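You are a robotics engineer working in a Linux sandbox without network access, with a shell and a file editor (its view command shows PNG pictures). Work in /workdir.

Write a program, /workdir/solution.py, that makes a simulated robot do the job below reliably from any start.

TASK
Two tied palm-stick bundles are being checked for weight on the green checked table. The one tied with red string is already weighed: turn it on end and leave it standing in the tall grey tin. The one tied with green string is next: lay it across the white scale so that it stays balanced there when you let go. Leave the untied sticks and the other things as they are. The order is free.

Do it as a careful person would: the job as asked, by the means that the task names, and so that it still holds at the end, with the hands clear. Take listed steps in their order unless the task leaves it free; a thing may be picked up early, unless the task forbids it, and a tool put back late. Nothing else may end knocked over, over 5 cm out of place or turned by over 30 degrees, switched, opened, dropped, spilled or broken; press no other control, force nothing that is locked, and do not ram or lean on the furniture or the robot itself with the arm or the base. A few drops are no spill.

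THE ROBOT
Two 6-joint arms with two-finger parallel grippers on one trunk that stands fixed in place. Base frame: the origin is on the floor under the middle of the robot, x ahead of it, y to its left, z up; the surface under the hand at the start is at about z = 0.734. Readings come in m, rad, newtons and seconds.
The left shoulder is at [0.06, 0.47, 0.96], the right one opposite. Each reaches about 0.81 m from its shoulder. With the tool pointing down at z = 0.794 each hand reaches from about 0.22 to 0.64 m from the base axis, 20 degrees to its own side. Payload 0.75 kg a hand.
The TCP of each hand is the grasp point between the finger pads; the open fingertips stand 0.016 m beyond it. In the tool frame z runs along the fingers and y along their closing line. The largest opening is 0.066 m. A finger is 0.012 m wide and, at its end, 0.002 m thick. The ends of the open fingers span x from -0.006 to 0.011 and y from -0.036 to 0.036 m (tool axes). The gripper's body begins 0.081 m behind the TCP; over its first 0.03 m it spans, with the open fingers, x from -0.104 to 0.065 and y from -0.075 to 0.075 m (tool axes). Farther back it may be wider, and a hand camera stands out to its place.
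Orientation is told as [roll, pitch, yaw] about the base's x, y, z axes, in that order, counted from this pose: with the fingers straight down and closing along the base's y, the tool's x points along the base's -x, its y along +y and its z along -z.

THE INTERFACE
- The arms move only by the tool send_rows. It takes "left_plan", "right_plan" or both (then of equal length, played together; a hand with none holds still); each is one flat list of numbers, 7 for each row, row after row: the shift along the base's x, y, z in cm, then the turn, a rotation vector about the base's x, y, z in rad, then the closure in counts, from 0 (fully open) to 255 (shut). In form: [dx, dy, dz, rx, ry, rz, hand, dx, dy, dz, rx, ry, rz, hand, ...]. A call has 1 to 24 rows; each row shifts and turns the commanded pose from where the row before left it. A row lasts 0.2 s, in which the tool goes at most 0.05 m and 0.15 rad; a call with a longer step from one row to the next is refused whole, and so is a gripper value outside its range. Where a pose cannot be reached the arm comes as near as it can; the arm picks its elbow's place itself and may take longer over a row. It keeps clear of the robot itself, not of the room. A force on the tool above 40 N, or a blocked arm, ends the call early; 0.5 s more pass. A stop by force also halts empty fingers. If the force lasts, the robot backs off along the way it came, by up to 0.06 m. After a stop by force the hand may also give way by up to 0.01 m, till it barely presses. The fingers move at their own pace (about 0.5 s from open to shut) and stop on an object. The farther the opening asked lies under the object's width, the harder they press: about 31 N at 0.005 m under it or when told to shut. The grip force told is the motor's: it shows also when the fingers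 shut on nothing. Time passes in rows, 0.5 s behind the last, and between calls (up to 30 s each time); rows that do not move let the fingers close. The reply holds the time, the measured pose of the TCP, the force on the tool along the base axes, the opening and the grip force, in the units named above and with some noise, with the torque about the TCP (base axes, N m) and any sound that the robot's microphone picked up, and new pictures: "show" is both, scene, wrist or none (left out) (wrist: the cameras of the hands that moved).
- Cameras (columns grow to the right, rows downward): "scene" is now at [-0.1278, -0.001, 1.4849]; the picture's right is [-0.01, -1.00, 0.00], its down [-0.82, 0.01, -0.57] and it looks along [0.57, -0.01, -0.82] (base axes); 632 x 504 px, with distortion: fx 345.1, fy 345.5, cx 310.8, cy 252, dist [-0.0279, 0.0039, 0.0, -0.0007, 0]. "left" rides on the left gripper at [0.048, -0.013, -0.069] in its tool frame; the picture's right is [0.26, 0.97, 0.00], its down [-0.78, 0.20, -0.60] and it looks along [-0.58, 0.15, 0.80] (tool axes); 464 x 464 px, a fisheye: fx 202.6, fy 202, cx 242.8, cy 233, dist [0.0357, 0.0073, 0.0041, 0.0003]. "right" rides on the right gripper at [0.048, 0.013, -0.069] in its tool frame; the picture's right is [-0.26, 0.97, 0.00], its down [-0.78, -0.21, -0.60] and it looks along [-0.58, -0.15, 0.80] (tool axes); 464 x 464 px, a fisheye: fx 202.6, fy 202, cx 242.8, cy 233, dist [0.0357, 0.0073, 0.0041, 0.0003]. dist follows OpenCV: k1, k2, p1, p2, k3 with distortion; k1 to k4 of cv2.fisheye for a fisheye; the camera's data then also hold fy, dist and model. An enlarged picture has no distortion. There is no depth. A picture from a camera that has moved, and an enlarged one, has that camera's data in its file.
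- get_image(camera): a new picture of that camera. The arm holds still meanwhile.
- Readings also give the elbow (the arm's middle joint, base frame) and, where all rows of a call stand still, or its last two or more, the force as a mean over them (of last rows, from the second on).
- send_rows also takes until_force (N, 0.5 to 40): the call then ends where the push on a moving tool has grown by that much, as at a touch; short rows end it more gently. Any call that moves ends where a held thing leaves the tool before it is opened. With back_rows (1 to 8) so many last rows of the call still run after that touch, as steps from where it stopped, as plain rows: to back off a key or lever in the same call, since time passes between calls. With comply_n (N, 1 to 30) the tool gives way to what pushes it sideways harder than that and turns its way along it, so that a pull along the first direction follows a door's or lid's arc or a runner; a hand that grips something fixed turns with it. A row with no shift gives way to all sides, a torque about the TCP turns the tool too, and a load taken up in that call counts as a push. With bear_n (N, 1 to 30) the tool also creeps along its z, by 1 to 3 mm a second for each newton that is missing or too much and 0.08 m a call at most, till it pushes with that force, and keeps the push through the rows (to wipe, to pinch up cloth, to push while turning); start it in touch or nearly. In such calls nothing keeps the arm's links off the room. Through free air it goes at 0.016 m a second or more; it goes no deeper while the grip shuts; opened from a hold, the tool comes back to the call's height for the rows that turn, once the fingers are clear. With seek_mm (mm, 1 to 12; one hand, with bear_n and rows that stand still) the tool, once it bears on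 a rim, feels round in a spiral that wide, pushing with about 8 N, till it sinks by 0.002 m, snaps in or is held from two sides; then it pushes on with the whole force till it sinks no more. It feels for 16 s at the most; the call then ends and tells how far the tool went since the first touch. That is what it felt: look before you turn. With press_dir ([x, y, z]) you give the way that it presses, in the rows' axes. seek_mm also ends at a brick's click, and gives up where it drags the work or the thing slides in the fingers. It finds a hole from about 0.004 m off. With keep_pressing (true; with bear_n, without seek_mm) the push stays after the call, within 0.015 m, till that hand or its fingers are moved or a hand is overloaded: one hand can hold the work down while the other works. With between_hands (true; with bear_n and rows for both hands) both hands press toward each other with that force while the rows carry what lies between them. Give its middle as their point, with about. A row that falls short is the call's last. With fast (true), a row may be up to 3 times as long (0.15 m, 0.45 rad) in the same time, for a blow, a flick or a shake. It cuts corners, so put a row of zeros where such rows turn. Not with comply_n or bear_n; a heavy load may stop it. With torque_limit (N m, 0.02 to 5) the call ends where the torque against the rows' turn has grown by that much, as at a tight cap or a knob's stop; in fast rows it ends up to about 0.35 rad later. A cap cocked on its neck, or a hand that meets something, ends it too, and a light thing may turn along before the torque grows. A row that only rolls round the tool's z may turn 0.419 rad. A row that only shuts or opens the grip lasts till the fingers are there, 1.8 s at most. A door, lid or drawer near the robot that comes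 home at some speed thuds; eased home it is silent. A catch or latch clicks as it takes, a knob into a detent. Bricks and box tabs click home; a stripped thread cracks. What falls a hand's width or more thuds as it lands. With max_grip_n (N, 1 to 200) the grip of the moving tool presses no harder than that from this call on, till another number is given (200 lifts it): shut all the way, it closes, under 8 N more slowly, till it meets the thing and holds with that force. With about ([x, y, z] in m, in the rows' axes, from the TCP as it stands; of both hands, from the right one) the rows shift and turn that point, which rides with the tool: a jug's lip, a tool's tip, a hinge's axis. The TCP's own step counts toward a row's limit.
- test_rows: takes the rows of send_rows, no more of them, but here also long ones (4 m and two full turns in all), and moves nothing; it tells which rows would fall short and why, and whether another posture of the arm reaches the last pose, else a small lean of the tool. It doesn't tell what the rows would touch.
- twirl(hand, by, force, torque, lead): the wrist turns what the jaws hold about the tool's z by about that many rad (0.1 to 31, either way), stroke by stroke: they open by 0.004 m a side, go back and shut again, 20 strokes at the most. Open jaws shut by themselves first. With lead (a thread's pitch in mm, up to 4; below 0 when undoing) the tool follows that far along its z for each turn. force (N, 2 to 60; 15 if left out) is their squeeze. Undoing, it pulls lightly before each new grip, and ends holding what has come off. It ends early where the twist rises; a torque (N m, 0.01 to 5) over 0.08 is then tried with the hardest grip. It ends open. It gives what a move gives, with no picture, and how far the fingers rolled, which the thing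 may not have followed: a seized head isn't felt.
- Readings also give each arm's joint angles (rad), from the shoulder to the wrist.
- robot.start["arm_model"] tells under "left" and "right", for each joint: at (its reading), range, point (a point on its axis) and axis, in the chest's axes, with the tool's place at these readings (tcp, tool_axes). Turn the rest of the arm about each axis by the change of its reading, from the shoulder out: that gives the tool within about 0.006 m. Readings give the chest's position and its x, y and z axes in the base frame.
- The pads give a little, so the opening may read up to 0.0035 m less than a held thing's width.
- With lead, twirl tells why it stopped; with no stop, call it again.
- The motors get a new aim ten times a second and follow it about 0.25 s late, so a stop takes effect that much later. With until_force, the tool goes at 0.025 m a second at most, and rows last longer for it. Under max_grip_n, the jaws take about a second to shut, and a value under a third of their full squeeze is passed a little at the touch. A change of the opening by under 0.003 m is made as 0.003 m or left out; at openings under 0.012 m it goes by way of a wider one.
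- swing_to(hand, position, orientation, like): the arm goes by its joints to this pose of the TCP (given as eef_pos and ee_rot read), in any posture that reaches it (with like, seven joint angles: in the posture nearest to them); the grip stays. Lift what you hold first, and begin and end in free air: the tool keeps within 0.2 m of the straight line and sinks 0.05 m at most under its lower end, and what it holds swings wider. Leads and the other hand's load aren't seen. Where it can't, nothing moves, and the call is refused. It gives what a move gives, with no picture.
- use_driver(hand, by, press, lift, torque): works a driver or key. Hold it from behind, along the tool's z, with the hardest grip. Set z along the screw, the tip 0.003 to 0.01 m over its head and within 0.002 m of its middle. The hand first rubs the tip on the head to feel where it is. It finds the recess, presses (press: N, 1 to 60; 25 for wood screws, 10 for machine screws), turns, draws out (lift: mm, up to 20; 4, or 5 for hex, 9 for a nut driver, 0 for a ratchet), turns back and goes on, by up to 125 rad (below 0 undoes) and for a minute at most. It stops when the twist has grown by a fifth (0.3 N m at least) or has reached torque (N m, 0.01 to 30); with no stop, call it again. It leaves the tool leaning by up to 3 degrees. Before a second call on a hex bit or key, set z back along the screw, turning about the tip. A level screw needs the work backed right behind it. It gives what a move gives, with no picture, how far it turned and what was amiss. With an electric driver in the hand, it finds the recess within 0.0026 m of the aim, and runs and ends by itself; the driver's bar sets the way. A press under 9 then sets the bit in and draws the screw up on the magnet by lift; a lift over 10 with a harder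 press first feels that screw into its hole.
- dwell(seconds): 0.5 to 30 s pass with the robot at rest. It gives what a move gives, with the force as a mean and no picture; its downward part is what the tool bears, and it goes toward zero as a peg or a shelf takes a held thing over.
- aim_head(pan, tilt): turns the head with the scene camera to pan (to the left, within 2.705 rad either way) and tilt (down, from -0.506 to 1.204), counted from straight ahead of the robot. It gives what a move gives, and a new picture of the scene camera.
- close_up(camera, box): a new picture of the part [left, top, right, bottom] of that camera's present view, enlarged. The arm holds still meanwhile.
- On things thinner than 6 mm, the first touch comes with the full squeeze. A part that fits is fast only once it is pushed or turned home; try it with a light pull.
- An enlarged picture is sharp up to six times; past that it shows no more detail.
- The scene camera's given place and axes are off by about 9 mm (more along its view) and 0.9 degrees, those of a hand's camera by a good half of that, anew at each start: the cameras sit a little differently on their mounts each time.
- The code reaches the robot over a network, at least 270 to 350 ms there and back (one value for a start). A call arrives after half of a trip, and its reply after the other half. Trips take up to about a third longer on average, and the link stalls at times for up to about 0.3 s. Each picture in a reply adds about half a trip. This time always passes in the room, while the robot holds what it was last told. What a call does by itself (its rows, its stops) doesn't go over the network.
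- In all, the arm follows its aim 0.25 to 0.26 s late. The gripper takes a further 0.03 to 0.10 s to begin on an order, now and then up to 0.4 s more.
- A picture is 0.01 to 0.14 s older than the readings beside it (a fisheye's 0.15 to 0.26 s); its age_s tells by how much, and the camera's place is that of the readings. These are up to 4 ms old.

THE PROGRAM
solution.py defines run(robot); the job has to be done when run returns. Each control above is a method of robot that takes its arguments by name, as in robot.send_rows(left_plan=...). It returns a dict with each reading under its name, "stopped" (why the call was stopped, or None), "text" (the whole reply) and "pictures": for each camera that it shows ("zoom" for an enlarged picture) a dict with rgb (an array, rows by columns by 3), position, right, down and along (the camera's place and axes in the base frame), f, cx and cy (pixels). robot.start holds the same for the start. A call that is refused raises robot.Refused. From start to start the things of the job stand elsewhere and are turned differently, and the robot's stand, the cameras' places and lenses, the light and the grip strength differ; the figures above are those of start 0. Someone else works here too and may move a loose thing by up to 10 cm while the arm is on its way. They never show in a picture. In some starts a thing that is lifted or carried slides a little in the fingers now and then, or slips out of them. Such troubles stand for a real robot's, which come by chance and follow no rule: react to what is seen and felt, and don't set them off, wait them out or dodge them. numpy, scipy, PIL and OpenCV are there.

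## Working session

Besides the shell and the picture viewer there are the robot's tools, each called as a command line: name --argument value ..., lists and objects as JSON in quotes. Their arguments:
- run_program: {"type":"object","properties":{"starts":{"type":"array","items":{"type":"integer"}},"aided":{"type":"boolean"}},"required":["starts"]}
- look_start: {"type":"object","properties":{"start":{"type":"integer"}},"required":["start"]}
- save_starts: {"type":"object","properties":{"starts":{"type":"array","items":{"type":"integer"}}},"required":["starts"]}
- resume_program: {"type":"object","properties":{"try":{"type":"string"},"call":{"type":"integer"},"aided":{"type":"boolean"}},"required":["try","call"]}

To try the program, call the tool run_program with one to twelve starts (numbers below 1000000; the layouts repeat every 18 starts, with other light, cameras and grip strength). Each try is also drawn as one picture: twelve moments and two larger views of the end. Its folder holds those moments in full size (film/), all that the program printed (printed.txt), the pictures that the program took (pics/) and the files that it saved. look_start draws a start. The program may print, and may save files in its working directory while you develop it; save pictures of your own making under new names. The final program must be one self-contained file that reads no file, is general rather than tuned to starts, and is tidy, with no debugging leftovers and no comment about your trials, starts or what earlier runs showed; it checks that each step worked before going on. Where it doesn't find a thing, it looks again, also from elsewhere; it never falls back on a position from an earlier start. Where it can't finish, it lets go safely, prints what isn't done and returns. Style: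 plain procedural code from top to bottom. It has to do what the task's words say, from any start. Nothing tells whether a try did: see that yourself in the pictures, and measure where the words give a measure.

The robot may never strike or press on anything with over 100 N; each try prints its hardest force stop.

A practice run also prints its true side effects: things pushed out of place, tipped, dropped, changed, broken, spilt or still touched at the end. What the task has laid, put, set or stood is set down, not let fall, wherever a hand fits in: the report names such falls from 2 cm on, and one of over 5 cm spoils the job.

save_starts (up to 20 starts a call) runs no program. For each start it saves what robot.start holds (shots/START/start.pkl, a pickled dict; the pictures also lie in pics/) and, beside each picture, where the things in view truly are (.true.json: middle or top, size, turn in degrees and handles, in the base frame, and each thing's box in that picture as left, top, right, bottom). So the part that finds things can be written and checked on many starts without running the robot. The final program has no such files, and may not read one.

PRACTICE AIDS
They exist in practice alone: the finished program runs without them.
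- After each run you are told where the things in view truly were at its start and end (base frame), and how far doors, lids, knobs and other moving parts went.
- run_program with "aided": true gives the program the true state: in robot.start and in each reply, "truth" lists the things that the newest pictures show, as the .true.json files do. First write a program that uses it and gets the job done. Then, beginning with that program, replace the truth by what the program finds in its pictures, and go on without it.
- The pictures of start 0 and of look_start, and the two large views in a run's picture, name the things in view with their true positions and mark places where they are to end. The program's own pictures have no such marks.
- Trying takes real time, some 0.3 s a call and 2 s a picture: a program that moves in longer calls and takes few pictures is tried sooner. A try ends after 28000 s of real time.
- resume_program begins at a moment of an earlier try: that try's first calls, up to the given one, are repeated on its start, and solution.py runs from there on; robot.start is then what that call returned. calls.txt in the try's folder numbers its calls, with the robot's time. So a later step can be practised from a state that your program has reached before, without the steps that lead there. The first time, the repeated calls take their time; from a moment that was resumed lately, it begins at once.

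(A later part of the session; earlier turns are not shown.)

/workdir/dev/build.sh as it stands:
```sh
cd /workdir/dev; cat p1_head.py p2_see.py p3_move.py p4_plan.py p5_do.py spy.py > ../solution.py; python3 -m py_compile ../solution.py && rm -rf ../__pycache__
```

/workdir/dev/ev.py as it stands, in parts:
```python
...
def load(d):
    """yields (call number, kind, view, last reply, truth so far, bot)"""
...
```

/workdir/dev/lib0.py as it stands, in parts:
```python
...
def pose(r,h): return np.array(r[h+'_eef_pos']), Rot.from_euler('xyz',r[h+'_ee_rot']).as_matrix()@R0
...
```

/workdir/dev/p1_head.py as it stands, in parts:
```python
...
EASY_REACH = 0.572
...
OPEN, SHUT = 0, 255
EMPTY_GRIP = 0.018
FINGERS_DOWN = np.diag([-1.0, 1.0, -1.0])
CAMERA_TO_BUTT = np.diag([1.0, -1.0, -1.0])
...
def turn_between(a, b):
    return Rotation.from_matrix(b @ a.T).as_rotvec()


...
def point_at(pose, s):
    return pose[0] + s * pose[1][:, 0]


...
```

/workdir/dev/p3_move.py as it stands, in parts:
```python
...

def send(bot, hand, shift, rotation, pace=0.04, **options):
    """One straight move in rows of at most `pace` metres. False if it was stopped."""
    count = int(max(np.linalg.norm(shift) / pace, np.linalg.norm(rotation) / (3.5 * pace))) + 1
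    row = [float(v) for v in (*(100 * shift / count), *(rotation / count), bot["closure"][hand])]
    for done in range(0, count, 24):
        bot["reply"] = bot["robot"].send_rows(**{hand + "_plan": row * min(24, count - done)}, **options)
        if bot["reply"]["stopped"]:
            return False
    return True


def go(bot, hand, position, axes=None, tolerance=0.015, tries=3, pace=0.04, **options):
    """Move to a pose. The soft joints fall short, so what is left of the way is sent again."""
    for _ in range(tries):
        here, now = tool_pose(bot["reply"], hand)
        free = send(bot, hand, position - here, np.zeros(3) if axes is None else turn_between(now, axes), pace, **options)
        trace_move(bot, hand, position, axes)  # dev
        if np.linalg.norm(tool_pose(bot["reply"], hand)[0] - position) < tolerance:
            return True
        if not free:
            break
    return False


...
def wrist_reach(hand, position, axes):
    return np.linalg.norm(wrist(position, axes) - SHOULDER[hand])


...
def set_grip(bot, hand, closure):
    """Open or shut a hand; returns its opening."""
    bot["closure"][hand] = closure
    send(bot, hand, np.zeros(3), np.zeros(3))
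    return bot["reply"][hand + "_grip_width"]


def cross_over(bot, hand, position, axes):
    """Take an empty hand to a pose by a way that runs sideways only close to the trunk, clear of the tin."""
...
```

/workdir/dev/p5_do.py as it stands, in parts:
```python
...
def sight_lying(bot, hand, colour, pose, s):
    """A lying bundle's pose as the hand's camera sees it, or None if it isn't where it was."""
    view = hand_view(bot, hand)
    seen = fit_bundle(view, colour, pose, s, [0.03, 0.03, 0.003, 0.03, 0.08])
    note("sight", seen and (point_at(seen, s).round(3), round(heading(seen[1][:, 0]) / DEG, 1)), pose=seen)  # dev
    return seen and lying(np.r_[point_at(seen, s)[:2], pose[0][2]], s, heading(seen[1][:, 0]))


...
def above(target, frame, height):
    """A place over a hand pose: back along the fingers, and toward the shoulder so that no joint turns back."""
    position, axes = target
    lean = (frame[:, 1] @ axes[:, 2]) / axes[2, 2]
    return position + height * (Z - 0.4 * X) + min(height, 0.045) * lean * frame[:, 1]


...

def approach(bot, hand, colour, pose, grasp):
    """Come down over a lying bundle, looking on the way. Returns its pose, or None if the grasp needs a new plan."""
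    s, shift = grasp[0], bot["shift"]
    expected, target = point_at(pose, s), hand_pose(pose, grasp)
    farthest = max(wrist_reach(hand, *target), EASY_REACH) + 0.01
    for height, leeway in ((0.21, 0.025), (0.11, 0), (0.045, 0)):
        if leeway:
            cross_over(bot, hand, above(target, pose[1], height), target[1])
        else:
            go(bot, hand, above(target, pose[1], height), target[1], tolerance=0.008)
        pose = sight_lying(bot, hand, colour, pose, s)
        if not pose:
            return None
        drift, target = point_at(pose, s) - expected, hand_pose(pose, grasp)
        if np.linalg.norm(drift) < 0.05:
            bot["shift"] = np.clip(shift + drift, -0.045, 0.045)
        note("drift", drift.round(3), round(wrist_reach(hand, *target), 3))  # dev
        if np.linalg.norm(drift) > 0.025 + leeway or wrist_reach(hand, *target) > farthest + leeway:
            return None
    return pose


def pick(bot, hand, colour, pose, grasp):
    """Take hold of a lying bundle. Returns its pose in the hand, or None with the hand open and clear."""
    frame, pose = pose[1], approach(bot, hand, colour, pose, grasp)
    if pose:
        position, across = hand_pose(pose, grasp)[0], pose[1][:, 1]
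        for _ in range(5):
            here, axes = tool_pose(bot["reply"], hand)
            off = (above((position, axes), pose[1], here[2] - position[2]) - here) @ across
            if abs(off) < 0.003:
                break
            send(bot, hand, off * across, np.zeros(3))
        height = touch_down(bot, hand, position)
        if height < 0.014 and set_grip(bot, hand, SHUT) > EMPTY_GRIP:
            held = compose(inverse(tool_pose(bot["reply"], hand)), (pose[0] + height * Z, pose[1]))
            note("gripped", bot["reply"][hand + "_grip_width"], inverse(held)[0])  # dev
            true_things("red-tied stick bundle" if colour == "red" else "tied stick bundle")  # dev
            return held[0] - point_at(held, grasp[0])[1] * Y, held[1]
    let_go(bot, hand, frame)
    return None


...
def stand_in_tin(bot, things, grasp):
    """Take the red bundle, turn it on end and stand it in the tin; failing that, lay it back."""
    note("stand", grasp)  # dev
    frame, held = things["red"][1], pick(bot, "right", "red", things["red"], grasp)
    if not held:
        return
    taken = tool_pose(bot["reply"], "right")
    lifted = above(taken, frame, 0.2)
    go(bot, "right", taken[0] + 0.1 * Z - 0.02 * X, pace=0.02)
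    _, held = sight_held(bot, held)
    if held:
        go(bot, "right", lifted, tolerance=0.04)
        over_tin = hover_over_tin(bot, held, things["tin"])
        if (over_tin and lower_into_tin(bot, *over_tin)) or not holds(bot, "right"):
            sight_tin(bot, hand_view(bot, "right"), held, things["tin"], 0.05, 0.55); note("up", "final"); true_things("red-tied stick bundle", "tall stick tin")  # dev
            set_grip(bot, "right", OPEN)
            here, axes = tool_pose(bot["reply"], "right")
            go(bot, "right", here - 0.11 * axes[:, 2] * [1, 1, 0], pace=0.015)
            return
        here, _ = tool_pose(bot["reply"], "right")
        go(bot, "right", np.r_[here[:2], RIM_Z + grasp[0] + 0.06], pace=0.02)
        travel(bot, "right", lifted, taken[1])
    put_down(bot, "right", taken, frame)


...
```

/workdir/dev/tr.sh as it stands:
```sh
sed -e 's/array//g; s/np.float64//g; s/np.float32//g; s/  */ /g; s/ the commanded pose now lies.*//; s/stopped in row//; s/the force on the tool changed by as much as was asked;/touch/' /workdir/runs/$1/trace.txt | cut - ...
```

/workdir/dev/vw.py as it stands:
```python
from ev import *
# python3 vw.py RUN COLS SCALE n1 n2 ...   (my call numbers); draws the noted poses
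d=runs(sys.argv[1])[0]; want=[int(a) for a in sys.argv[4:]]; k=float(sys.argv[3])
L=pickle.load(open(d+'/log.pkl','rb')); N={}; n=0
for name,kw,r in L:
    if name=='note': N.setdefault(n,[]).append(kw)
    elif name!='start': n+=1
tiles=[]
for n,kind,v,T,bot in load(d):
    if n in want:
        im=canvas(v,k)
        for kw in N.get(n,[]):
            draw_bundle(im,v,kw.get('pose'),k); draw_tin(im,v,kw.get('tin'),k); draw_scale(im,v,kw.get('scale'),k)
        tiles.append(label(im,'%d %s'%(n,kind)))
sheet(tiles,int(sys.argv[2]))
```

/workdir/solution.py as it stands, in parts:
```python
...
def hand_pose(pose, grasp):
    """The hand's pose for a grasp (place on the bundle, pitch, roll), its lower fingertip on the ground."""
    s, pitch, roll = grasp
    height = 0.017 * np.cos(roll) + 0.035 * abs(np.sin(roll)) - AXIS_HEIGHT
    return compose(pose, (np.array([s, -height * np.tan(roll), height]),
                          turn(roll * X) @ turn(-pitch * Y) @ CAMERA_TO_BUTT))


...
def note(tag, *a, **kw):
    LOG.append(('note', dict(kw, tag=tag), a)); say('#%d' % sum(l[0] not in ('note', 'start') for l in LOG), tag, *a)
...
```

```bash
cd /workdir/dev; cat > t16.py <<'E'
import pickle,glob,numpy as np
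from scipy.spatial.transform import Rotation
np.set_printoptions(precision=1,suppress=True,linewidth=200)
rows=[]
for d in sorted(glob.glob('/workdir/runs/01[0-9]_*')):
    try: L=pickle.load(open(d+'/log.pkl','rb'))
    except Exception: continue
    last=None; S=[]; name=None; hand=None; truth=None
    for nm,kw,r in L:
        if nm=='note':
            t=kw['tag']
            if t=='lay': name='red-tied stick bundle' if r[0]=='red' else 'tied stick bundle'; hand=r[1]; S=[]
            if t=='stand': name='red-tied stick bundle'; hand='right'; S=[]
            if t=='sight' and kw.get('pose') is not None and name:
                T=[x for x in truth if x['name']==name]
                S.append((kw['pose'],np.array(last[hand+'_eef_pos']),T[0] if T else None))
            if t=='gripped' and len(S)>=3 and S[-1][2]:
                T=[x for x in truth if x['name']==name]
                if not T: continue
                T=T[0]; p=np.array(last[hand+'_eef_pos'])
                ax=S[-1][0][1][:,0]; ax=np.r_[ax[:2]/np.hypot(*ax[:2]),0]; ac=np.array([-ax[1],ax[0],0])
                def lat(T):
                    a=np.radians(T['yaw']+90); u=np.array([np.cos(a),np.sin(a),0]); c=np.array(T['centre'])
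                    q=c+u*((p-c)@ax)/(u@ax); return q@ac
                def lats(pose):
                    u=pose[1][:,0]; q=pose[0]+u*((p-pose[0])@ax)/(u@ax); return q@ac
                ideal=lat(S[-1][2])-(lat(T)-p@ac)
                ys=np.array([lats(s[0]) for s in S[-3:]])-ideal; hs=np.array([s[1][2] for s in S[-3:]])-p[2]
                e12=ys[2]-hs[2]*(ys[1]-ys[2])/(hs[1]-hs[2]); e02=ys[2]-hs[2]*(ys[0]-ys[2])/(hs[0]-hs[2])
                rows.append((ys[2],e12,e02))
                print(d[-12:],name[:3],hand[0],1000*ys,(1000*hs).round(),'%.1f %.1f'%(1000*e12,1000*e02),last[hand+'_grip_width'])
        else:
            if r.get('truth'): truth=r['truth']
            if 'right_eef_pos' in r: last=r
R=1000*np.array(rows); print(R.mean(0),R.std(0),np.abs(R).max(0))
for k in (0,.25,.5,.75,1,1.25):
    for j in (1,2):
        e=R[:,0]+k*(R[:,j]-R[:,0]); print(k,j,np.sqrt((e**2).mean()).round(2),np.abs(e).max().round(1))
E
python3 t16.py
```

```text
/010_start10 red r [-12.1  -8.2  -4.9] [207. 116.  43.] -2.9 -3.0 0.0528
/010_start10 red r [-3.3 -2.6 -1.7] [210. 117.  42.] -1.2 -1.3 0.0538
/010_start10 tie l [-3.8 -1.9 -1.1] [210. 113.  47.] -0.6 -0.4 0.0507
/010_start10 tie r [-5.1 -4.2 -2.1] [213. 113.  42.] -0.8 -1.3 0.0528
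/010_start12 red r [-17.2 -11.4  -8.1] [214. 118.  47.] -6.0 -5.6 0.0517
/010_start12 red r [-19.7 -11.8  -5.8] [207. 114.  42.] -2.4 -2.3 0.0507
/010_start12 tie l [-7.2 -3.8 -2.7] [209. 107.  44.] -1.8 -1.4 0.0507
s/010_start2 red r [10.3  4.1  0.2] [210. 112.  44.] -2.2 -2.4 0.0521
s/010_start2 red r [ 6.6  2.8 -0.2] [208. 109.  42.] -2.1 -1.9 0.0512
s/010_start2 tie l [-1.1  1.7  0.1] [217. 117.  49.] -1.1 0.4 0.0505
s/010_start2 tie r [ 2.2  0.2 -0.6] [211. 113.  44.] -1.1 -1.4 0.0512
s/010_start4 red l [-10.8  -6.1  -2.5] [207. 110.  44.] -0.2 -0.3 0.0503
s/010_start4 red r [ 5.6  2.8 -0.3] [213. 113.  43.] -2.2 -1.8 0.0515
s/010_start6 red r [ 2.4 -0.4 -0.9] [206. 104.  42.] -1.2 -1.7 0.0521
s/010_start6 red r [12.1  5.2  0.8] [211. 111.  43.] -1.9 -2.1 0.055
s/010_start6 tie l [5.  2.3 0.4] [207. 110.  47.] -1.0 -0.9 0.0517
s/010_start7 red r [ 1.6 -1.3 -2.5] [213. 120.  47.] -3.3 -3.7 0.0513
s/010_start7 red r [-0.2 -0.7 -1.5] [211. 116.  46.] -2.1 -1.9 0.0513
s/010_start7 tie l [-3.6  0.3 -0.8] [216. 121.  48.] -1.6 -0.0 0.0502
s/013_start0 red r [6.1 3.1 0.2] [208. 112.  44.] -1.6 -1.4 0.0511
s/013_start0 red r [ 3.6  1.2 -1.3] [211. 115.  44.] -2.9 -2.7 0.0529
s/013_start0 tie l [20.6 12.   4.9] [210. 114.  41.] 0.9 1.0 0.0525
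/013_start11 red r [7.6 3.8 1.4] [209. 110.  47.] -0.4 -0.4 0.0514
/013_start11 red r [9.9 5.9 2.7] [210. 117.  41.] 1.0 1.0 0.0526
/013_start11 tie l [6.4 5.  3.2] [212. 115.  45.] 2.1 2.3 0.0514
s/013_start2 red r [9.8 4.1 0.9] [212. 111.  42.] -1.1 -1.4 0.0521
s/013_start2 red r [6.7 3.  0.5] [206. 106.  47.] -1.5 -1.4 0.0515
s/013_start2 tie l [-1.2  0.9 -0.2] [213. 115.  48.] -0.9 0.1 0.0495
s/013_start4 red l [-11.3  -5.6  -2.5] [208. 108.  45.] -0.3 -0.0 0.0502
s/013_start4 red r [6.8 2.5 0.1] [213. 118.  43.] -1.3 -1.6 0.0512
s/013_start4 red r [7.4 3.3 0.9] [211. 118.  43.] -0.5 -0.8 0.0508
s/013_start4 tie l [-5.3 -2.9 -0.5] [208. 108.  43.] 1.1 0.8 0.051
/014_start21 red r [21. 11.  4.] [210. 113.  43.] -0.2 -0.4 0.052
/014_start21 red r [19.4  7.8 -0.1] [189.  92.  25.] -3.0 -3.1 0.044
/014_start21 red r [24.7 13.8  6.5] [208. 111.  49.] 0.8 0.9 0.0532
/014_start21 tie l [8.1 5.6 2.1] [210. 116.  42.] 0.2 0.6 0.051
/014_start22 red l [-13.2  -7.3  -3.2] [208. 110.  44.] -0.4 -0.5 0.05
/014_start22 red r [6.3 4.2 2.3] [212. 118.  42.] 1.3 1.3 0.0508
/014_start22 tie l [-7.8 -3.7 -0.5] [205. 109.  42.] 1.5 1.4 0.0511
/014_start23 red r [-5.9 -5.4 -4.1] [212. 122.  42.] -3.4 -3.6 0.0522
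/014_start23 red r [0.  0.3 0.1] [212. 110.  42.] -0.1 0.1 0.0525
/014_start23 tie l [-9.4 -4.5 -1.3] [214. 118.  48.] 1.0 1.1 0.0507
/014_start26 red r [ 3.4  0.7 -1. ] [210. 115.  40.] -1.9 -2.0 0.0516
/014_start26 red r [ 3.2  0.9 -0.9] [210. 113.  45.] -2.0 -1.9 0.054
/014_start26 tie l [-8.7 -3.8 -0.8] [214. 117.  44.] 0.9 1.2 0.0509
/014_start27 red r [-13.8  -9.8  -5.8] [213. 118.  45.] -3.3 -3.7 0.0522
/014_start27 red r [-14.4  -8.6  -5. ] [211. 114.  42.] -2.9 -2.6 0.0521
/014_start27 tie l [11.9  6.6  2.4] [211. 114.  44.] -0.2 -0.1 0.0515
/014_start31 red r [ 3.6  0.5 -1.4] [207. 106.  46.] -2.9 -2.9 0.0514
/014_start31 red r [ 1.5 -0.7 -1.1] [210. 119.  40.] -1.3 -1.7 0.055
/014_start31 tie l [-14.2  -7.3  -3.1] [212. 116.  47.] -0.2 0.0 0.0505
/014_start32 red r [-0.3 -0.4 -0.8] [207. 112.  48.] -1.1 -1.0 0.0513
/014_start32 red r [1.8 0.6 0.3] [211. 114.  41.] 0.1 -0.0 0.0529
/014_start32 tie l [4.8 4.2 2.3] [216. 109.  46.] 0.9 1.6 0.0511
/014_start33 red r [-0.1 -2.3 -2.6] [213. 119.  44.] -2.8 -3.3 0.0524
/014_start33 red r [7.  2.4 0.4] [210. 112.  42.] -0.8 -1.2 0.0521
/014_start33 tie l [-1.7  0.2  0.8] [210. 115.  41.] 1.1 1.3 0.0496
/014_start34 red r [-6.5 -5.  -4.1] [204. 112.  48.] -3.5 -3.4 0.0517
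/014_start34 red r [-9.  -5.1 -3.3] [207. 113.  42.] -2.2 -1.8 0.0524
/014_start34 tie l [-6.6 -3.2 -1.4] [211. 111.  47.] -0.1 0.1 0.0505
/014_start35 red r [ 3.3  1.  -1.6] [206. 117.  43.] -3.1 -2.9 0.0511
/014_start35 red r [ 1.9 -0.5 -2.6] [210. 112.  43.] -4.0 -3.8 0.0531
/014_start35 tie l [1.9 1.3 0.5] [211. 116.  43.] -0.1 0.1 0.0508
[-0.7 -1.2 -1.1] [2.5 1.6 1.6] [8.1 6.  5.6]
0 1 2.64 8.1
0 2 2.64 8.1
0.25 1 2.35 7.6
0.25 2 2.35 7.5
0.5 1 2.12 7.1
0.5 2 2.12 6.9
0.75 1 1.98 6.5
0.75 2 1.98 6.2
1 1 1.95 6.0
1 2 1.95 5.6
1.25 1 2.04 5.4
1.25 2 2.04 5.0
```

```bash
cd /workdir/dev; cat > t17.py <<'E'
import pickle,glob,sys,numpy as np
for d in sorted(glob.glob('/workdir/runs/'+sys.argv[1]+'*')):
    try: L=pickle.load(open(d+'/log.pkl','rb'))
    except Exception: continue
    seen={}; n=0; grip=-9; out=[]
    for nm,kw,r in L:
        if nm=='note': continue
        if nm!='start': n+=1
        if 'right_grip_width' in r and min(r['right_grip_width'],r['left_grip_width'])<0.064: grip=n
        names=[t['name'] for t in r.get('truth') or []]
        for t in r.get('truth') or []:
            if names.count(t['name'])>1: continue
            c=np.array(t['centre'])
            if t['name'] in seen:
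                m,c0=seen[t['name']]
                if np.linalg.norm(c-c0)>0.012 and ('tied' not in t['name'] or grip<m-1): out.append('%s #%d-%d %s'%(t['name'][:9],m,n,(c-c0).round(3)))
            seen[t['name']]=(n,c)
    if out: print(d[14:],'; '.join(out[:5]))
E
python3 t17.py 0
```

```text
Traceback (most recent call last):
  File "/workdir/dev/t17.py", line 6, in <module>
    for nm,kw,r in L:
        ^^^^^^^
ValueError: not enough values to unpack (expected 3, got 2)
```

```bash
cd /workdir/dev; python3 t17.py 00[4-9]; python3 t17.py 01
```

```text
Traceback (most recent call last):
  File "/workdir/dev/t17.py", line 13, in <module>
    c=np.array(t['centre'])
               ~^^^^^^^^^^
KeyError: 'centre'
Traceback (most recent call last):
  File "/workdir/dev/t17.py", line 13, in <module>
    c=np.array(t['centre'])
               ~^^^^^^^^^^
KeyError: 'centre'
```

```bash
cd /workdir/dev; sed -i "s/if names.count(t\['name'\])>1: continue/if names.count(t['name'])>1 or 'centre' not in t: continue/" t17.py; python3 t17.py 00[4-9]; python3 t17.py 01
```

```text
009_start2 raffia ta #189-198 [ 0.096  0.014 -0.001]; tied stic #255-256 [-0.005  0.016 -0.002]
010_start10 raffia ta #48-75 [ 0.096  0.014 -0.001]
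010_start12 raffia ta #47-76 [ 0.096  0.014 -0.001]
010_start2 raffia ta #50-77 [ 0.096  0.014 -0.001]
010_start4 tall stic #99-100 [ 0.133 -0.084 -0.051]; red-tied  #100-101 [ 0.     0.013 -0.005]
010_start7 raffia ta #64-73 [ 0.096  0.014 -0.001]
011_start4 red-tied  #3-4 [ 0.072 -0.001 -0.002]; red-tied  #4-5 [ 0.053 -0.012 -0.008]; tall stic #4-5 [ 0.015 -0.003  0.007]; red-tied  #5-6 [ 0.208 -0.047 -0.191]; tall stic #5-6 [ 0.118 -0.028 -0.041]
012_start7 tall stic #114-115 [0.018 0.005 0.   ]; tall stic #117-118 [0.011 0.009 0.   ]; tall stic #119-120 [0.016 0.011 0.   ]
013_start0 raffia ta #80-88 [ 0.096  0.014 -0.001]; raffia ta #95-96 [-0.023  0.004  0.027]
013_start11 raffia ta #44-99 [ 0.095 -0.012  0.003]
013_start2 raffia ta #49-90 [ 0.096  0.014 -0.001]; raffia ta #95-111 [-0.087 -0.161  0.009]
014_start21 raffia ta #84-134 [ 0.096  0.014 -0.001]; raffia ta #142-143 [-0.021  0.003  0.024]; raffia ta #143-159 [-0.062 -0.175 -0.015]
014_start22 raffia ta #100-101 [-0.023  0.002  0.025]
014_start23 raffia ta #36-80 [ 0.096  0.014 -0.001]; raffia ta #89-90 [-0.025  0.002  0.027]
014_start26 raffia ta #49-105 [ 0.096  0.014 -0.001]
014_start27 raffia ta #38-93 [ 0.096  0.014 -0.001]; raffia ta #99-100 [-0.021  0.004  0.026]; raffia ta #100-116 [-0.048 -0.164 -0.015]
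014_start31 raffia ta #50-107 [ 0.096  0.014 -0.001]
014_start32 raffia ta #37-85 [ 0.096  0.014 -0.001]; raffia ta #90-92 [-0.007  0.03   0.075]
014_start33 raffia ta #32-69 [ 0.09  -0.014  0.01 ]
014_start34 raffia ta #50-93 [ 0.096  0.014 -0.001]
014_start35 raffia ta #51-94 [ 0.096  0.014 -0.001]
```

```bash
cd /workdir/dev; cp ../solution.py sol_014.py; python3 - <<'E'
import re
def sub(f,a,b):
    s=open(f).read(); assert s.count(a)==1,(f,a,s.count(a)); open(f,'w').write(s.replace(a,b))
sub('p3_move.py','''    """Move to a pose. The soft joints fall short, so what is left of the way is sent again."""''',
'''    """Move to a pose. The soft joints fall short, so what is left of the way is sent again.

    Their friction alone can stop a move by force; only one that goes down is then given up.
    """''')
sub('p3_move.py','''        if not free:
            break
    return False''','''        if not free and position[2] < here[2] - 0.01:
            break
    return False''')
sub('p3_move.py','''def send(bot, hand, shift, rotation, pace=0.04, **options):''','''def send(bot, hand, shift, rotation, pace=0.04):''')
sub('p3_move.py','''row * min(24, count - done)}, **options)''','''row * min(24, count - done)})''')
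sub('p3_move.py','''tries=3, pace=0.04, **options):''','''tries=3, pace=0.04):''')
sub('p3_move.py','''turn_between(now, axes), pace, **options)''','''turn_between(now, axes), pace)''')
sub('p1_head.py','''EMPTY_GRIP = 0.018
''','''EMPTY_GRIP, FLAT_GRIP = 0.018, 0.047
''')
s=open('p5_do.py').read()
a=s.index('def approach('); b=s.index('def pick(')
s=s[:a]+'''def approach(bot, hand, colour, pose, grasp):
    """Come down over a lying bundle, looking on the way. Returns its pose, or None if the grasp needs a new plan."""
    s, shift, target = grasp[0], bot["shift"], hand_pose(pose, grasp)
    expected, drifts = point_at(pose, s), []
    farthest = max(wrist_reach(hand, *target), EASY_REACH) + 0.01
    high, middle, low = 0.21, 0.11, 0.045
    cross_over(bot, hand, above(target, pose[1], high), target[1])
    for height in (high, middle, low):
        if height < high:
            go(bot, hand, above(target, pose[1], height), target[1], tolerance=0.008)
        pose = sight_lying(bot, hand, colour, pose, s)
        if not pose:
            return None
        drift, target = point_at(pose, s) - expected, hand_pose(pose, grasp)
        drifts.append(drift)
        if np.linalg.norm(drift) < 0.05:
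            bot["shift"] = np.clip(shift + drift, -0.045, 0.045)
        note("drift", drift.round(3), round(wrist_reach(hand, *target), 3))  # dev
        leeway = 0.025 if height == high else 0
        if np.linalg.norm(drift) > 0.025 + leeway or wrist_reach(hand, *target) > farthest + leeway:
            return None
    # A hand that is truly tilted sees the bundle drift as it sinks, and the rest of the way adds to that.
    across = pose[1][:, 1]
    rest = (drifts[-1] - drifts[0]) @ across * low / (high - low)
    return pose[0] + np.clip(rest, -0.007, 0.007) * across, pose[1]


'''+s[b:]
open('p5_do.py','w').write(s)
sub('p5_do.py','set_grip(bot, hand, SHUT) > EMPTY_GRIP','set_grip(bot, hand, SHUT) > FLAT_GRIP')
sub('p5_do.py','''    """Take hold of a lying bundle. Returns its pose in the hand, or None with the hand open and clear."""''',
'''    """Take a lying bundle by both edges of its fan. Returns its pose in the hand, or None with the hand open and clear."""''')
sub('p5_do.py','''taken[0] + 0.1 * Z - 0.02 * X, pace=0.02)''','''taken[0] + 0.11 * Z - 0.03 * X, tolerance=0.045, pace=0.02)''')
E
sh build.sh; grep -n "go(bot" p5_do.py | cut -c1-170
```

```text
92:    go(bot, hand, position - gap * down, axes, tolerance=0.006, tries=2, pace=0.01)
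104:def let_go(bot, hand, frame):
108:    go(bot, hand, above(here, frame, 0.045), pace=0.015)
109:    go(bot, hand, above(here, frame, max(RIM_Z + 0.05 - here[0][2], 0.045)), tolerance=0.04)
121:            go(bot, hand, above(target, pose[1], height), target[1], tolerance=0.008)
156:    let_go(bot, hand, frame)
163:        go(bot, hand, above(target, frame, 0.035), target[1], tolerance=0.006, pace=0.02)
165:    let_go(bot, hand, frame)
177:    go(bot, hand, np.r_[taken[0][:2], laid[0][2] + 0.06], pace=0.02)
179:        go(bot, hand, above(taken, pose[1], height))
205:            go(bot, "right", *upright(held, tin - 0.01 * X, depth), tolerance=0.008, pace=0.025)
212:        go(bot, "right", *upright(held, tin, -0.07))
220:        go(bot, "right", *upright(held, tin, depth, lean, up), tolerance=0.012, tries=2, pace=0.02)
244:    go(bot, "right", taken[0] + 0.11 * Z - 0.03 * X, tolerance=0.045, pace=0.02)
247:        go(bot, "right", lifted, tolerance=0.04)
253:            go(bot, "right", here - 0.11 * axes[:, 2] * [1, 1, 0], pace=0.015)
256:        go(bot, "right", np.r_[here[:2], RIM_Z + grasp[0] + 0.06], pace=0.02)
```

run_program --starts '[1021,2042,3063,4084,5105,6126,7147,8168]'

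```text
start 1021: the program ran to its end; ended at 235 s after 138 calls; force stops 0; side effects: none; picture: runs/015_start1021/film.png
truly, at the start (base frame, m): red-tied stick bundle middle [0.574, -0.05, 0.775], turned -90.0 degrees; tall stick tin middle [0.548, -0.252, 0.835], turned -70.0 degrees; tied stick bundle middle [0.526, 0.175, 0.759], turned -81.0 degrees; bundle scale pan top [0.538, -0.05, 0.758], turned -90.0 degrees; raffia tail middle [0.322, 0.099, 0.749]; raffia tail middle [0.328, 0.168, 0.743]; raffia tail middle [0.418, 0.113, 0.748]; bundle scale tare button middle [0.434, -0.105, 0.759], slid to -0.0 (shut 0.0, open 0.002)
truly, at the end (base frame, m): red-tied stick bundle middle [0.5, -0.246, 0.978], turned -96.0 degrees; tall stick tin middle [0.548, -0.252, 0.835], turned -70.0 degrees; tied stick bundle middle [0.512, -0.036, 0.775], turned -93.0 degrees; bundle scale pan top [0.538, -0.05, 0.758], turned -90.0 degrees; palm stick middle [0.479, 0.394, 0.753], turned -77.0 degrees; palm stick middle [0.477, 0.358, 0.752], turned -81.0 degrees; palm stick middle [0.479, 0.399, 0.75], turned -95.0 degrees; palm stick middle [0.481, 0.366, 0.754], turned -80.0 degrees; palm stick middle [0.483, 0.378, 0.754], turned -77.0 degrees; palm stick middle [0.468, 0.412, 0.745], turned -76.0 degrees; palm stick middle [0.471, 0.415, 0.749], turned -72.0 degrees; palm stick middle [0.474, 0.377, 0.747], turned -78.0 degrees; palm stick middle [0.476, 0.363, 0.751], turned -82.0 degrees; palm stick middle [0.488, 0.374, 0.751], turned -81.0 degrees; palm stick middle [0.474, 0.345, 0.747], turned -81.0 degrees; palm stick middle [0.484, 0.4, 0.748], turned -75.0 degrees
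truly, parts that move: bundle scale tare button slides from 0 (shut) to 2 (open) mm: -0 at the start, -0 to -0 on the way, -0 at the end

start 2042: the program ran to its end; ended at 222 s after 131 calls; force stops 0; side effects: none; picture: runs/015_start2042/film.png
truly, at the start (base frame, m): red-tied stick bundle middle [0.574, -0.05, 0.775], turned -90.0 degrees; tall stick tin middle [0.583, -0.23, 0.835], turned 151.0 degrees; tied stick bundle middle [0.526, 0.175, 0.759], turned -81.0 degrees; bundle scale pan top [0.538, -0.05, 0.758], turned -90.0 degrees; raffia tail middle [0.322, 0.099, 0.749]; raffia tail middle [0.328, 0.168, 0.743]; bundle scale tare button middle [0.434, -0.105, 0.759], slid to -0.0 (shut 0.0, open 0.002); raffia tail middle [0.418, 0.113, 0.748]; bundle scale middle [0.52, -0.05, 0.749], turned -90.0 degrees
truly, at the end (base frame, m): red-tied stick bundle middle [0.536, -0.221, 0.978], turned -103.0 degrees; tall stick tin middle [0.583, -0.23, 0.835], turned 151.0 degrees; tied stick bundle middle [0.524, -0.046, 0.775], turned -90.0 degrees; bundle scale pan top [0.538, -0.05, 0.758], turned -90.0 degrees; palm stick middle [0.479, 0.394, 0.753], turned -77.0 degrees; palm stick middle [0.477, 0.358, 0.752], turned -81.0 degrees; palm stick middle [0.479, 0.399, 0.75], turned -95.0 degrees; palm stick middle [0.481, 0.366, 0.754], turned -80.0 degrees; palm stick middle [0.483, 0.378, 0.754], turned -77.0 degrees; palm stick middle [0.468, 0.412, 0.745], turned -76.0 degrees; palm stick middle [0.471, 0.415, 0.749], turned -72.0 degrees; palm stick middle [0.474, 0.377, 0.747], turned -78.0 degrees; palm stick middle [0.476, 0.363, 0.751], turned -82.0 degrees; palm stick middle [0.488, 0.374, 0.751],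 turned -81.0 degrees; palm stick middle [0.474, 0.345, 0.747], turned -81.0 degrees; palm stick middle [0.484, 0.4, 0.748], turned -75.0 degrees
truly, parts that move: bundle scale tare button slides from 0 (shut) to 2 (open) mm: -0 at the start, -0 to -0 on the way, -0 at the end

start 3063: the program ran to its end; ended at 214 s after 123 calls; force stops 0; side effects: none; picture: runs/015_start3063/film.png
truly, at the start (base frame, m): red-tied stick bundle middle [0.574, -0.1, 0.775], turned -90.0 degrees; tall stick tin middle [0.508, -0.32, 0.836], turned -90.0 degrees; tied stick bundle middle [0.526, 0.125, 0.759], turned -81.0 degrees; bundle scale pan top [0.538, -0.1, 0.758], turned -90.0 degrees; raffia tail middle [0.322, 0.049, 0.749]; raffia tail middle [0.328, 0.118, 0.743]; bundle scale tare button middle [0.434, -0.155, 0.759], slid to -0.0 (shut 0.0, open 0.002); raffia tail middle [0.418, 0.063, 0.748]; bundle scale middle [0.52, -0.1, 0.749], turned -90.0 degrees
truly, at the end (base frame, m): red-tied stick bundle middle [0.461, -0.325, 0.98], turned -90.0 degrees; tall stick tin middle [0.508, -0.32, 0.836], turned -90.0 degrees; tied stick bundle middle [0.522, -0.073, 0.775], turned -89.0 degrees; bundle scale pan top [0.538, -0.1, 0.758], turned -90.0 degrees; palm stick middle [0.479, 0.344, 0.753], turned -77.0 degrees; palm stick middle [0.478, 0.349, 0.75], turned -95.0 degrees; palm stick middle [0.468, 0.362, 0.745], turned -76.0 degrees; palm stick middle [0.471, 0.365, 0.749], turned -72.0 degrees; palm stick middle [0.477, 0.308, 0.752], turned -81.0 degrees; palm stick middle [0.481, 0.316, 0.754], turned -80.0 degrees; palm stick middle [0.483, 0.328, 0.754], turned -77.0 degrees; palm stick middle [0.474, 0.327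, 0.747], turned -78.0 degrees; palm stick middle [0.484, 0.35, 0.748], turned -75.0 degrees; palm stick middle [0.476, 0.313, 0.751], turned -82.0 degrees; palm stick middle [0.488, 0.324, 0.751], turned -81.0 degrees; palm stick middle [0.487, 0.378, 0.746], turned -72.0 degrees
truly, parts that move: bundle scale tare button slides from 0 (shut) to 2 (open) mm: -0 at the start, -0 to -0 on the way, -0 at the end

start 4084: the program ran to its end; ended at 217 s after 134 calls; force stops 0; side effects: none; picture: runs/015_start4084/film.png
truly, at the start (base frame, m): red-tied stick bundle middle [0.574, -0.05, 0.775], turned -90.0 degrees; tall stick tin middle [0.679, -0.257, 0.835], turned 67.0 degrees; tied stick bundle middle [0.526, 0.175, 0.759], turned -81.0 degrees; bundle scale pan top [0.538, -0.05, 0.758], turned -90.0 degrees; raffia tail middle [0.322, 0.099, 0.749]; raffia tail middle [0.328, 0.168, 0.743]; raffia tail middle [0.418, 0.113, 0.748]; bundle scale tare button middle [0.434, -0.105, 0.759], slid to -0.0 (shut 0.0, open 0.002); bundle scale middle [0.52, -0.05, 0.749], turned -90.0 degrees
truly, at the end (base frame, m): red-tied stick bundle middle [0.633, -0.246, 0.978], turned -105.0 degrees; tall stick tin middle [0.679, -0.257, 0.835], turned 67.0 degrees; tied stick bundle middle [0.517, -0.032, 0.775], turned -93.0 degrees; bundle scale pan top [0.538, -0.05, 0.758], turned -90.0 degrees; palm stick middle [0.479, 0.394, 0.753], turned -77.0 degrees; palm stick middle [0.477, 0.358, 0.752], turned -81.0 degrees; palm stick middle [0.481, 0.366, 0.754], turned -80.0 degrees; palm stick middle [0.479, 0.399, 0.75], turned -95.0 degrees; palm stick middle [0.483, 0.378, 0.754], turned -77.0 degrees; palm stick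 middle [0.468, 0.412, 0.745], turned -76.0 degrees; palm stick middle [0.474, 0.377, 0.747], turned -78.0 degrees; palm stick middle [0.471, 0.415, 0.749], turned -72.0 degrees; palm stick middle [0.476, 0.363, 0.751], turned -82.0 degrees; palm stick middle [0.488, 0.374, 0.751], turned -81.0 degrees; palm stick middle [0.474, 0.345, 0.747], turned -81.0 degrees; palm stick middle [0.48, 0.364, 0.745], turned -80.0 degrees
truly, parts that move: bundle scale tare button slides from 0 (shut) to 2 (open) mm: -0 at the start, -0 to -0 on the way, -0 at the end

start 5105: the program ran to its end; ended at 207 s after 120 calls; force stops 0; side effects: none; picture: runs/015_start5105/film.png
truly, at the start (base frame, m): red-tied stick bundle middle [0.574, -0.05, 0.775], turned -90.0 degrees; tall stick tin middle [0.693, -0.233, 0.835], turned 108.0 degrees; tied stick bundle middle [0.514, 0.151, 0.759], turned -93.0 degrees; bundle scale pan top [0.538, -0.05, 0.758], turned -90.0 degrees; bundle scale tare button middle [0.434, -0.105, 0.759], slid to -0.0 (shut 0.0, open 0.002); raffia tail middle [0.3, 0.126, 0.745]; raffia tail middle [0.32, 0.187, 0.743]; raffia tail middle [0.395, 0.114, 0.748]; bundle scale middle [0.52, -0.05, 0.749], turned -90.0 degrees
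truly, at the end (base frame, m): red-tied stick bundle middle [0.646, -0.235, 0.979], turned -91.0 degrees; tall stick tin middle [0.693, -0.233, 0.835], turned 108.0 degrees; tied stick bundle middle [0.527, -0.029, 0.775], turned -93.0 degrees; bundle scale pan top [0.538, -0.049, 0.758], turned -90.0 degrees; palm stick middle [0.479, 0.394, 0.753], turned -77.0 degrees; palm stick middle [0.477, 0.358, 0.752], turned -81.0 degrees; palm stick middle [0.481, 0.366, 0.754], turned -80.0 degrees; palm stick middle [0.478, 0.399, 0.75], turned -95.0 degrees; palm stick middle [0.483, 0.378, 0.754], turned -77.0 degrees; palm stick middle [0.474, 0.377, 0.747], turned -78.0 degrees; palm stick middle [0.476, 0.363, 0.751], turned -82.0 degrees; palm stick middle [0.468, 0.412, 0.745], turned -76.0 degrees; palm stick middle [0.471, 0.415, 0.749], turned -72.0 degrees; palm stick middle [0.473, 0.345, 0.747], turned -81.0 degrees; palm stick middle [0.488, 0.374, 0.751], turned -81.0 degrees; palm stick middle [0.48, 0.364, 0.745], turned -80.0 degrees
truly, parts that move: bundle scale tare button slides from 0 (shut) to 2 (open) mm: -0 at the start, -0 to -0 on the way, -0 at the end

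start 6126: the program ran to its end; ended at 269 s after 160 calls; force stops 0; side effects: none; picture: runs/015_start6126/film.png
truly, at the start (base frame, m): red-tied stick bundle middle [0.574, -0.05, 0.775], turned -90.0 degrees; tall stick tin middle [0.722, -0.24, 0.835], turned -6.0 degrees; tied stick bundle middle [0.571, 0.138, 0.759], turned -88.0 degrees; bundle scale pan top [0.538, -0.05, 0.758], turned -90.0 degrees; raffia tail middle [0.359, 0.089, 0.749]; bundle scale tare button middle [0.434, -0.105, 0.759], slid to -0.0 (shut 0.0, open 0.002); raffia tail middle [0.375, 0.157, 0.743]; raffia tail middle [0.456, 0.091, 0.748]; bundle scale middle [0.52, -0.05, 0.749], turned -90.0 degrees
truly, at the end (base frame, m): red-tied stick bundle middle [0.675, -0.249, 0.978], turned -81.0 degrees; tall stick tin middle [0.722, -0.24, 0.835], turned -6.0 degrees; tied stick bundle middle [0.525, -0.033, 0.775], turned -91.0 degrees; bundle scale pan top [0.538, -0.05, 0.758], turned -90.0 degrees; palm stick middle [0.479, 0.394, 0.753], turned -77.0 degrees; palm stick middle [0.477, 0.358, 0.752], turned -81.0 degrees; palm stick middle [0.481, 0.366, 0.754], turned -80.0 degrees; palm stick middle [0.478, 0.399, 0.75], turned -95.0 degrees; palm stick middle [0.483, 0.378, 0.754], turned -77.0 degrees; palm stick middle [0.468, 0.412, 0.745], turned -76.0 degrees; palm stick middle [0.474, 0.377, 0.747], turned -78.0 degrees; palm stick middle [0.471, 0.415, 0.749], turned -72.0 degrees; palm stick middle [0.476, 0.363, 0.751], turned -82.0 degrees; palm stick middle [0.473, 0.345, 0.747], turned -81.0 degrees; palm stick middle [0.488, 0.374, 0.75], turned -81.0 degrees; palm stick middle [0.48, 0.364, 0.745], turned -80.0 degrees
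truly, parts that move: bundle scale tare button slides from 0 (shut) to 2 (open) mm: -0 at the start, -0 to -0 on the way, -0 at the end

start 7147: the program ran to its end; ended at 796 s after 508 calls; force stops 1, the hardest at 40 N; side effects: none; picture: runs/015_start7147/film.png
truly, at the start (base frame, m): red-tied stick bundle middle [0.574, -0.1, 0.775], turned -90.0 degrees; tall stick tin middle [0.568, -0.29, 0.835], turned -133.0 degrees; tied stick bundle middle [0.526, 0.125, 0.759], turned -81.0 degrees; bundle scale pan top [0.538, -0.1, 0.758], turned -90.0 degrees; raffia tail middle [0.322, 0.049, 0.749]; raffia tail middle [0.328, 0.118, 0.743]; bundle scale tare button middle [0.434, -0.155, 0.759], slid to -0.0 (shut 0.0, open 0.002); raffia tail middle [0.418, 0.063, 0.748]; bundle scale middle [0.52, -0.1, 0.749], turned -90.0 degrees
truly, at the end (base frame, m): red-tied stick bundle middle [0.497, -0.102, 0.774], turned -91.0 degrees; tall stick tin middle [0.568, -0.29, 0.835], turned -133.0 degrees; tied stick bundle middle [0.526, 0.125, 0.759], turned -81.0 degrees; bundle scale pan top [0.537, -0.101, 0.758], turned -90.0 degrees; palm stick middle [0.479, 0.344, 0.753], turned -77.0 degrees; palm stick middle [0.479, 0.349, 0.75], turned -97.0 degrees; palm stick middle [0.468, 0.362, 0.745], turned -76.0 degrees; palm stick middle [0.471, 0.365, 0.749], turned -72.0 degrees; palm stick middle [0.477, 0.308, 0.752], turned -81.0 degrees; palm stick middle [0.481, 0.316, 0.753], turned -80.0 degrees; palm stick middle [0.483, 0.328, 0.754], turned -77.0 degrees; palm stick middle [0.474, 0.327, 0.747], turned -78.0 degrees; palm stick middle [0.484, 0.35, 0.748], turned -75.0 degrees; palm stick middle [0.476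, 0.313, 0.751], turned -82.0 degrees; palm stick middle [0.488, 0.324, 0.75], turned -81.0 degrees; palm stick middle [0.487, 0.378, 0.746], turned -72.0 degrees
truly, parts that move: bundle scale tare button slides from 0 (shut) to 2 (open) mm: -0 at the start, -0 to -0 on the way, -0 at the end
Not done: the red-tied bundle is not seen standing in the tin.
Not done: the green-tied bundle is not seen balanced on the scale.

start 8168: the program ran to its end; ended at 214 s after 121 calls; force stops 0; side effects: none; picture: runs/015_start8168/film.png
truly, at the start (base frame, m): red-tied stick bundle middle [0.574, -0.05, 0.775], turned -90.0 degrees; tall stick tin middle [0.516, -0.222, 0.835], turned -58.0 degrees; tied stick bundle middle [0.526, 0.175, 0.759], turned -81.0 degrees; bundle scale pan top [0.538, -0.05, 0.758], turned -90.0 degrees; raffia tail middle [0.322, 0.099, 0.749]; raffia tail middle [0.328, 0.168, 0.743]; raffia tail middle [0.418, 0.113, 0.748]
truly, at the end (base frame, m): red-tied stick bundle middle [0.469, -0.215, 0.978], turned -100.0 degrees; tall stick tin middle [0.516, -0.222, 0.835], turned -58.0 degrees; tied stick bundle middle [0.52, -0.041, 0.775], turned -93.0 degrees; bundle scale pan top [0.538, -0.049, 0.758], turned -90.0 degrees; palm stick middle [0.479, 0.394, 0.753], turned -77.0 degrees; palm stick middle [0.477, 0.358, 0.752], turned -81.0 degrees; palm stick middle [0.481, 0.366, 0.754], turned -80.0 degrees; palm stick middle [0.478, 0.399, 0.75], turned -95.0 degrees; palm stick middle [0.483, 0.378, 0.754], turned -77.0 degrees; palm stick middle [0.474, 0.377, 0.747], turned -78.0 degrees; palm stick middle [0.476, 0.363, 0.751], turned -82.0 degrees; palm stick middle [0.468, 0.412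, 0.745], turned -76.0 degrees; palm stick middle [0.471, 0.415, 0.749], turned -72.0 degrees; palm stick middle [0.473, 0.345, 0.747], turned -81.0 degrees; palm stick middle [0.488, 0.374, 0.751], turned -81.0 degrees; palm stick middle [0.48, 0.364, 0.745], turned -80.0 degrees
truly, parts that move: bundle scale tare button slides from 0 (shut) to 2 (open) mm: -0 at the start, -0 to -0 on the way, -0 at the end
```

```bash
cd /workdir; sh dev/tr.sh 015_start7147 140 | grep -v " right t " | sed -n 1,75p
```

```text
 #1 left t 1.2 to [0.25 0.059 1.1 ] err [ 2 -3 -8] [ 1.4 0.6 -0. ] F [ 11 -21 10] w 0.0659 q [1.14 0.42 0.88 0. 1.89 1.14]
 #2 left t 4.5 to [0.251 0.218 1.096] err [-2 0 9] [0.2 3.5 0.3] F [ 8 -12 7] w 0.0659 q [ 0.92 -0.12 1.56 0.01 1.74 -0.64]
 #3 left t 7.8 to [0.25 0.38 1.1 ] err [-1 3 5] [ 0. 2.3 -0.5] F [ 5 -6 7] w 0.0659 q [ 0.65 -0.72 2.07 -0.24 1.46 -2.51]
#8 survey head s(([ 0.504, -0.09 , 0.758]), 0) t[ 0.561 -0.2823 0.9292] r(([ 0.32 , -0.095, 0.775]), 2) g(([0.272, 0.078, 0.757]), 10) sFals
#8 lay red right [0.2505 0.3921 0.0364] [-0.04 0. -0. ] 0.03640018505856595
#11 sight (([ 0.581, -0.097, 0.775]), (1.9))
#11 drift [ 0.011 -0.009 0. ] 0.574
#13 sight (([ 0.58 , -0.101, 0.775]), (1.6))
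#13 drift [ 0.01 -0.013 0. ] 0.572
#15 sight None
#24 survey head s(([ 0.516, -0.102, 0.758]), 0) t[ 0.5714 -0.2948 0.9292] r(([ 0.33 , -0.106, 0.775]), 2) g(([0.283, 0.064, 0.757]), 10) sFa
#24 lay red right [0.2505 0.3945 0.0347] [-0.04 0. -0. ] 0.03468182156490797
#27 sight (([ 0.58 , -0.098, 0.775]), (1.8))
#27 drift [0.001 0.002 0. ] 0.574
#29 sight (([ 0.58 , -0.1 , 0.775]), (1.6))
#29 drift [ 0. -0. 0.] 0.572
#31 sight (([ 0.589, -0.102, 0.774]), (1.3))
#31 drift [ 0.009 -0.002 0. ] 0.578
#35 gripped 0.0539 [0.2559 0.0017 0.0008]
 #38 STOPPED  2 (right hand): the force on the tool passed its limit at 40 N (the readings are from after the stop); the commanded pose is n
#54 survey head s(([ 0.524, -0.106, 0.758]), 0) t[ 0.5803 -0.2968 0.9292] r(([ 0.245, -0.102, 0.775]), 0) g(([0.292, 0.063, 0.757]), 10) sFa
#54 stand [0.2548 0.006 0.0026]
#57 sight (([ 0.495, -0.095, 0.775]), (0.2))
#57 drift [-0.004 0.008 0. ] 0.574
#59 sight (([ 0.498, -0.098, 0.774]), (-0.0))
#59 drift [-0.002 0.004 0. ] 0.573
#61 sight (([ 0.499, -0.101, 0.774]), (-0.1))
#61 drift [-0. 0.001 0. ] 0.573
#66 gripped 0.0529 [0.2534 0.0022 0.0002]
#68 held 0.84 s 0.255 pitch -0.1 yaw -0.3
#71 held 0.66 s 0.260 pitch -0.7 yaw -0.5
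#71 tin [ 0.5593 -0.303 0.9278] 0.66
#74 held 0.85 s 0.259 pitch -0.2 yaw -0.4
#74 tin None 0.54
#77 held 0.8 s 0.270 pitch -0.9 yaw 0.0
#77 tin [ 0.5589 -0.3 0.9282] 0.83
#81 held 0.83 s 0.270 pitch -1.0 yaw -0.3
#81 tin None 0.52
#84 held 0.8 s 0.271 pitch -1.4 yaw -0.1
#84 tin [ 0.5609 -0.3024 0.9261] 0.98
#88 held 0.83 s 0.266 pitch -1.1 yaw -0.3
#88 tin None 0.54
#91 held 0.86 s 0.263 pitch -0.3 yaw -0.3
#91 tin [ 0.5642 -0.3031 0.9255] 0.71
#95 held 0.79 s 0.270 pitch -1.1 yaw -0.4
#95 tin None 0.4
#110 survey head s(([ 0.524, -0.106, 0.758]), 0) t[ 0.5802 -0.2959 0.9292] r(([ 0.247, -0.099, 0.775]), 0) g(([0.292, 0.064, 0.757]), 10) sF
#110 stand [0.2543 0.0218 0.0094]
#113 sight (([ 0.497, -0.092, 0.775]), (0.3))
#113 drift [-0.004 0.007 0. ] 0.574
#115 sight (([ 0.499, -0.096, 0.774]), (0.1))
#115 drift [-0.002 0.003 0. ] 0.572
#117 sight (([ 0.5 , -0.098, 0.774]), (-0.1))
#117 drift [-0.001 0. 0. ] 0.572
#122 gripped 0.0528 [ 0.2534 -0.0004 0.0003]
#124 held 0.85 s 0.254 pitch -0.2 yaw -0.1
#127 held 0.67 s 0.260 pitch -0.9 yaw 0.2
#127 tin [ 0.56 -0.3025 0.9284] 0.68
#131 held 0.82 s 0.259 pitch -0.2 yaw 0.0
#131 tin None 0.53
#134 held 0.74 s 0.268 pitch -0.8 yaw 0.2
#134 tin [ 0.5598 -0.3013 0.9261] 0.81
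#139 held 0.82 s 0.268 pitch -1.1 yaw -0.1
#139 tin None 0.53
#142 held 0.79 s 0.273 pitch -1.4 yaw 0.2
#142 tin [ 0.5606 -0.3028 0.9248] 0.98
#146 held 0.82 s 0.272 pitch -1.6 yaw 0.2
#146 tin None 0.53
#149 held 0.81 s 0.271 pitch -1.1 yaw -0.1
#149 tin [ 0.5745 -0.3015 0.9229] 0.65
#153 held 0.72 s 0.279 pitch -2.0 yaw -0.0
#153 tin None 0.34
#168 survey head s(([ 0.524, -0.106, 0.758]), 0) t[ 0.5797 -0.2954 0.9291] r(([ 0.247, -0.1 , 0.775]), 0) g(([0.292, 0.064, 0.757]), 10) sFa
#168 stand [0.2543 0.0221 0.0095]
#171 sight (([ 0.498, -0.093, 0.775]), (0.4))
```

```bash
cd /workdir/dev; python3 vw.py 015_start7147 4 0.95 15 71 74 77 81 84 91 95
```

```text
(no output)
```

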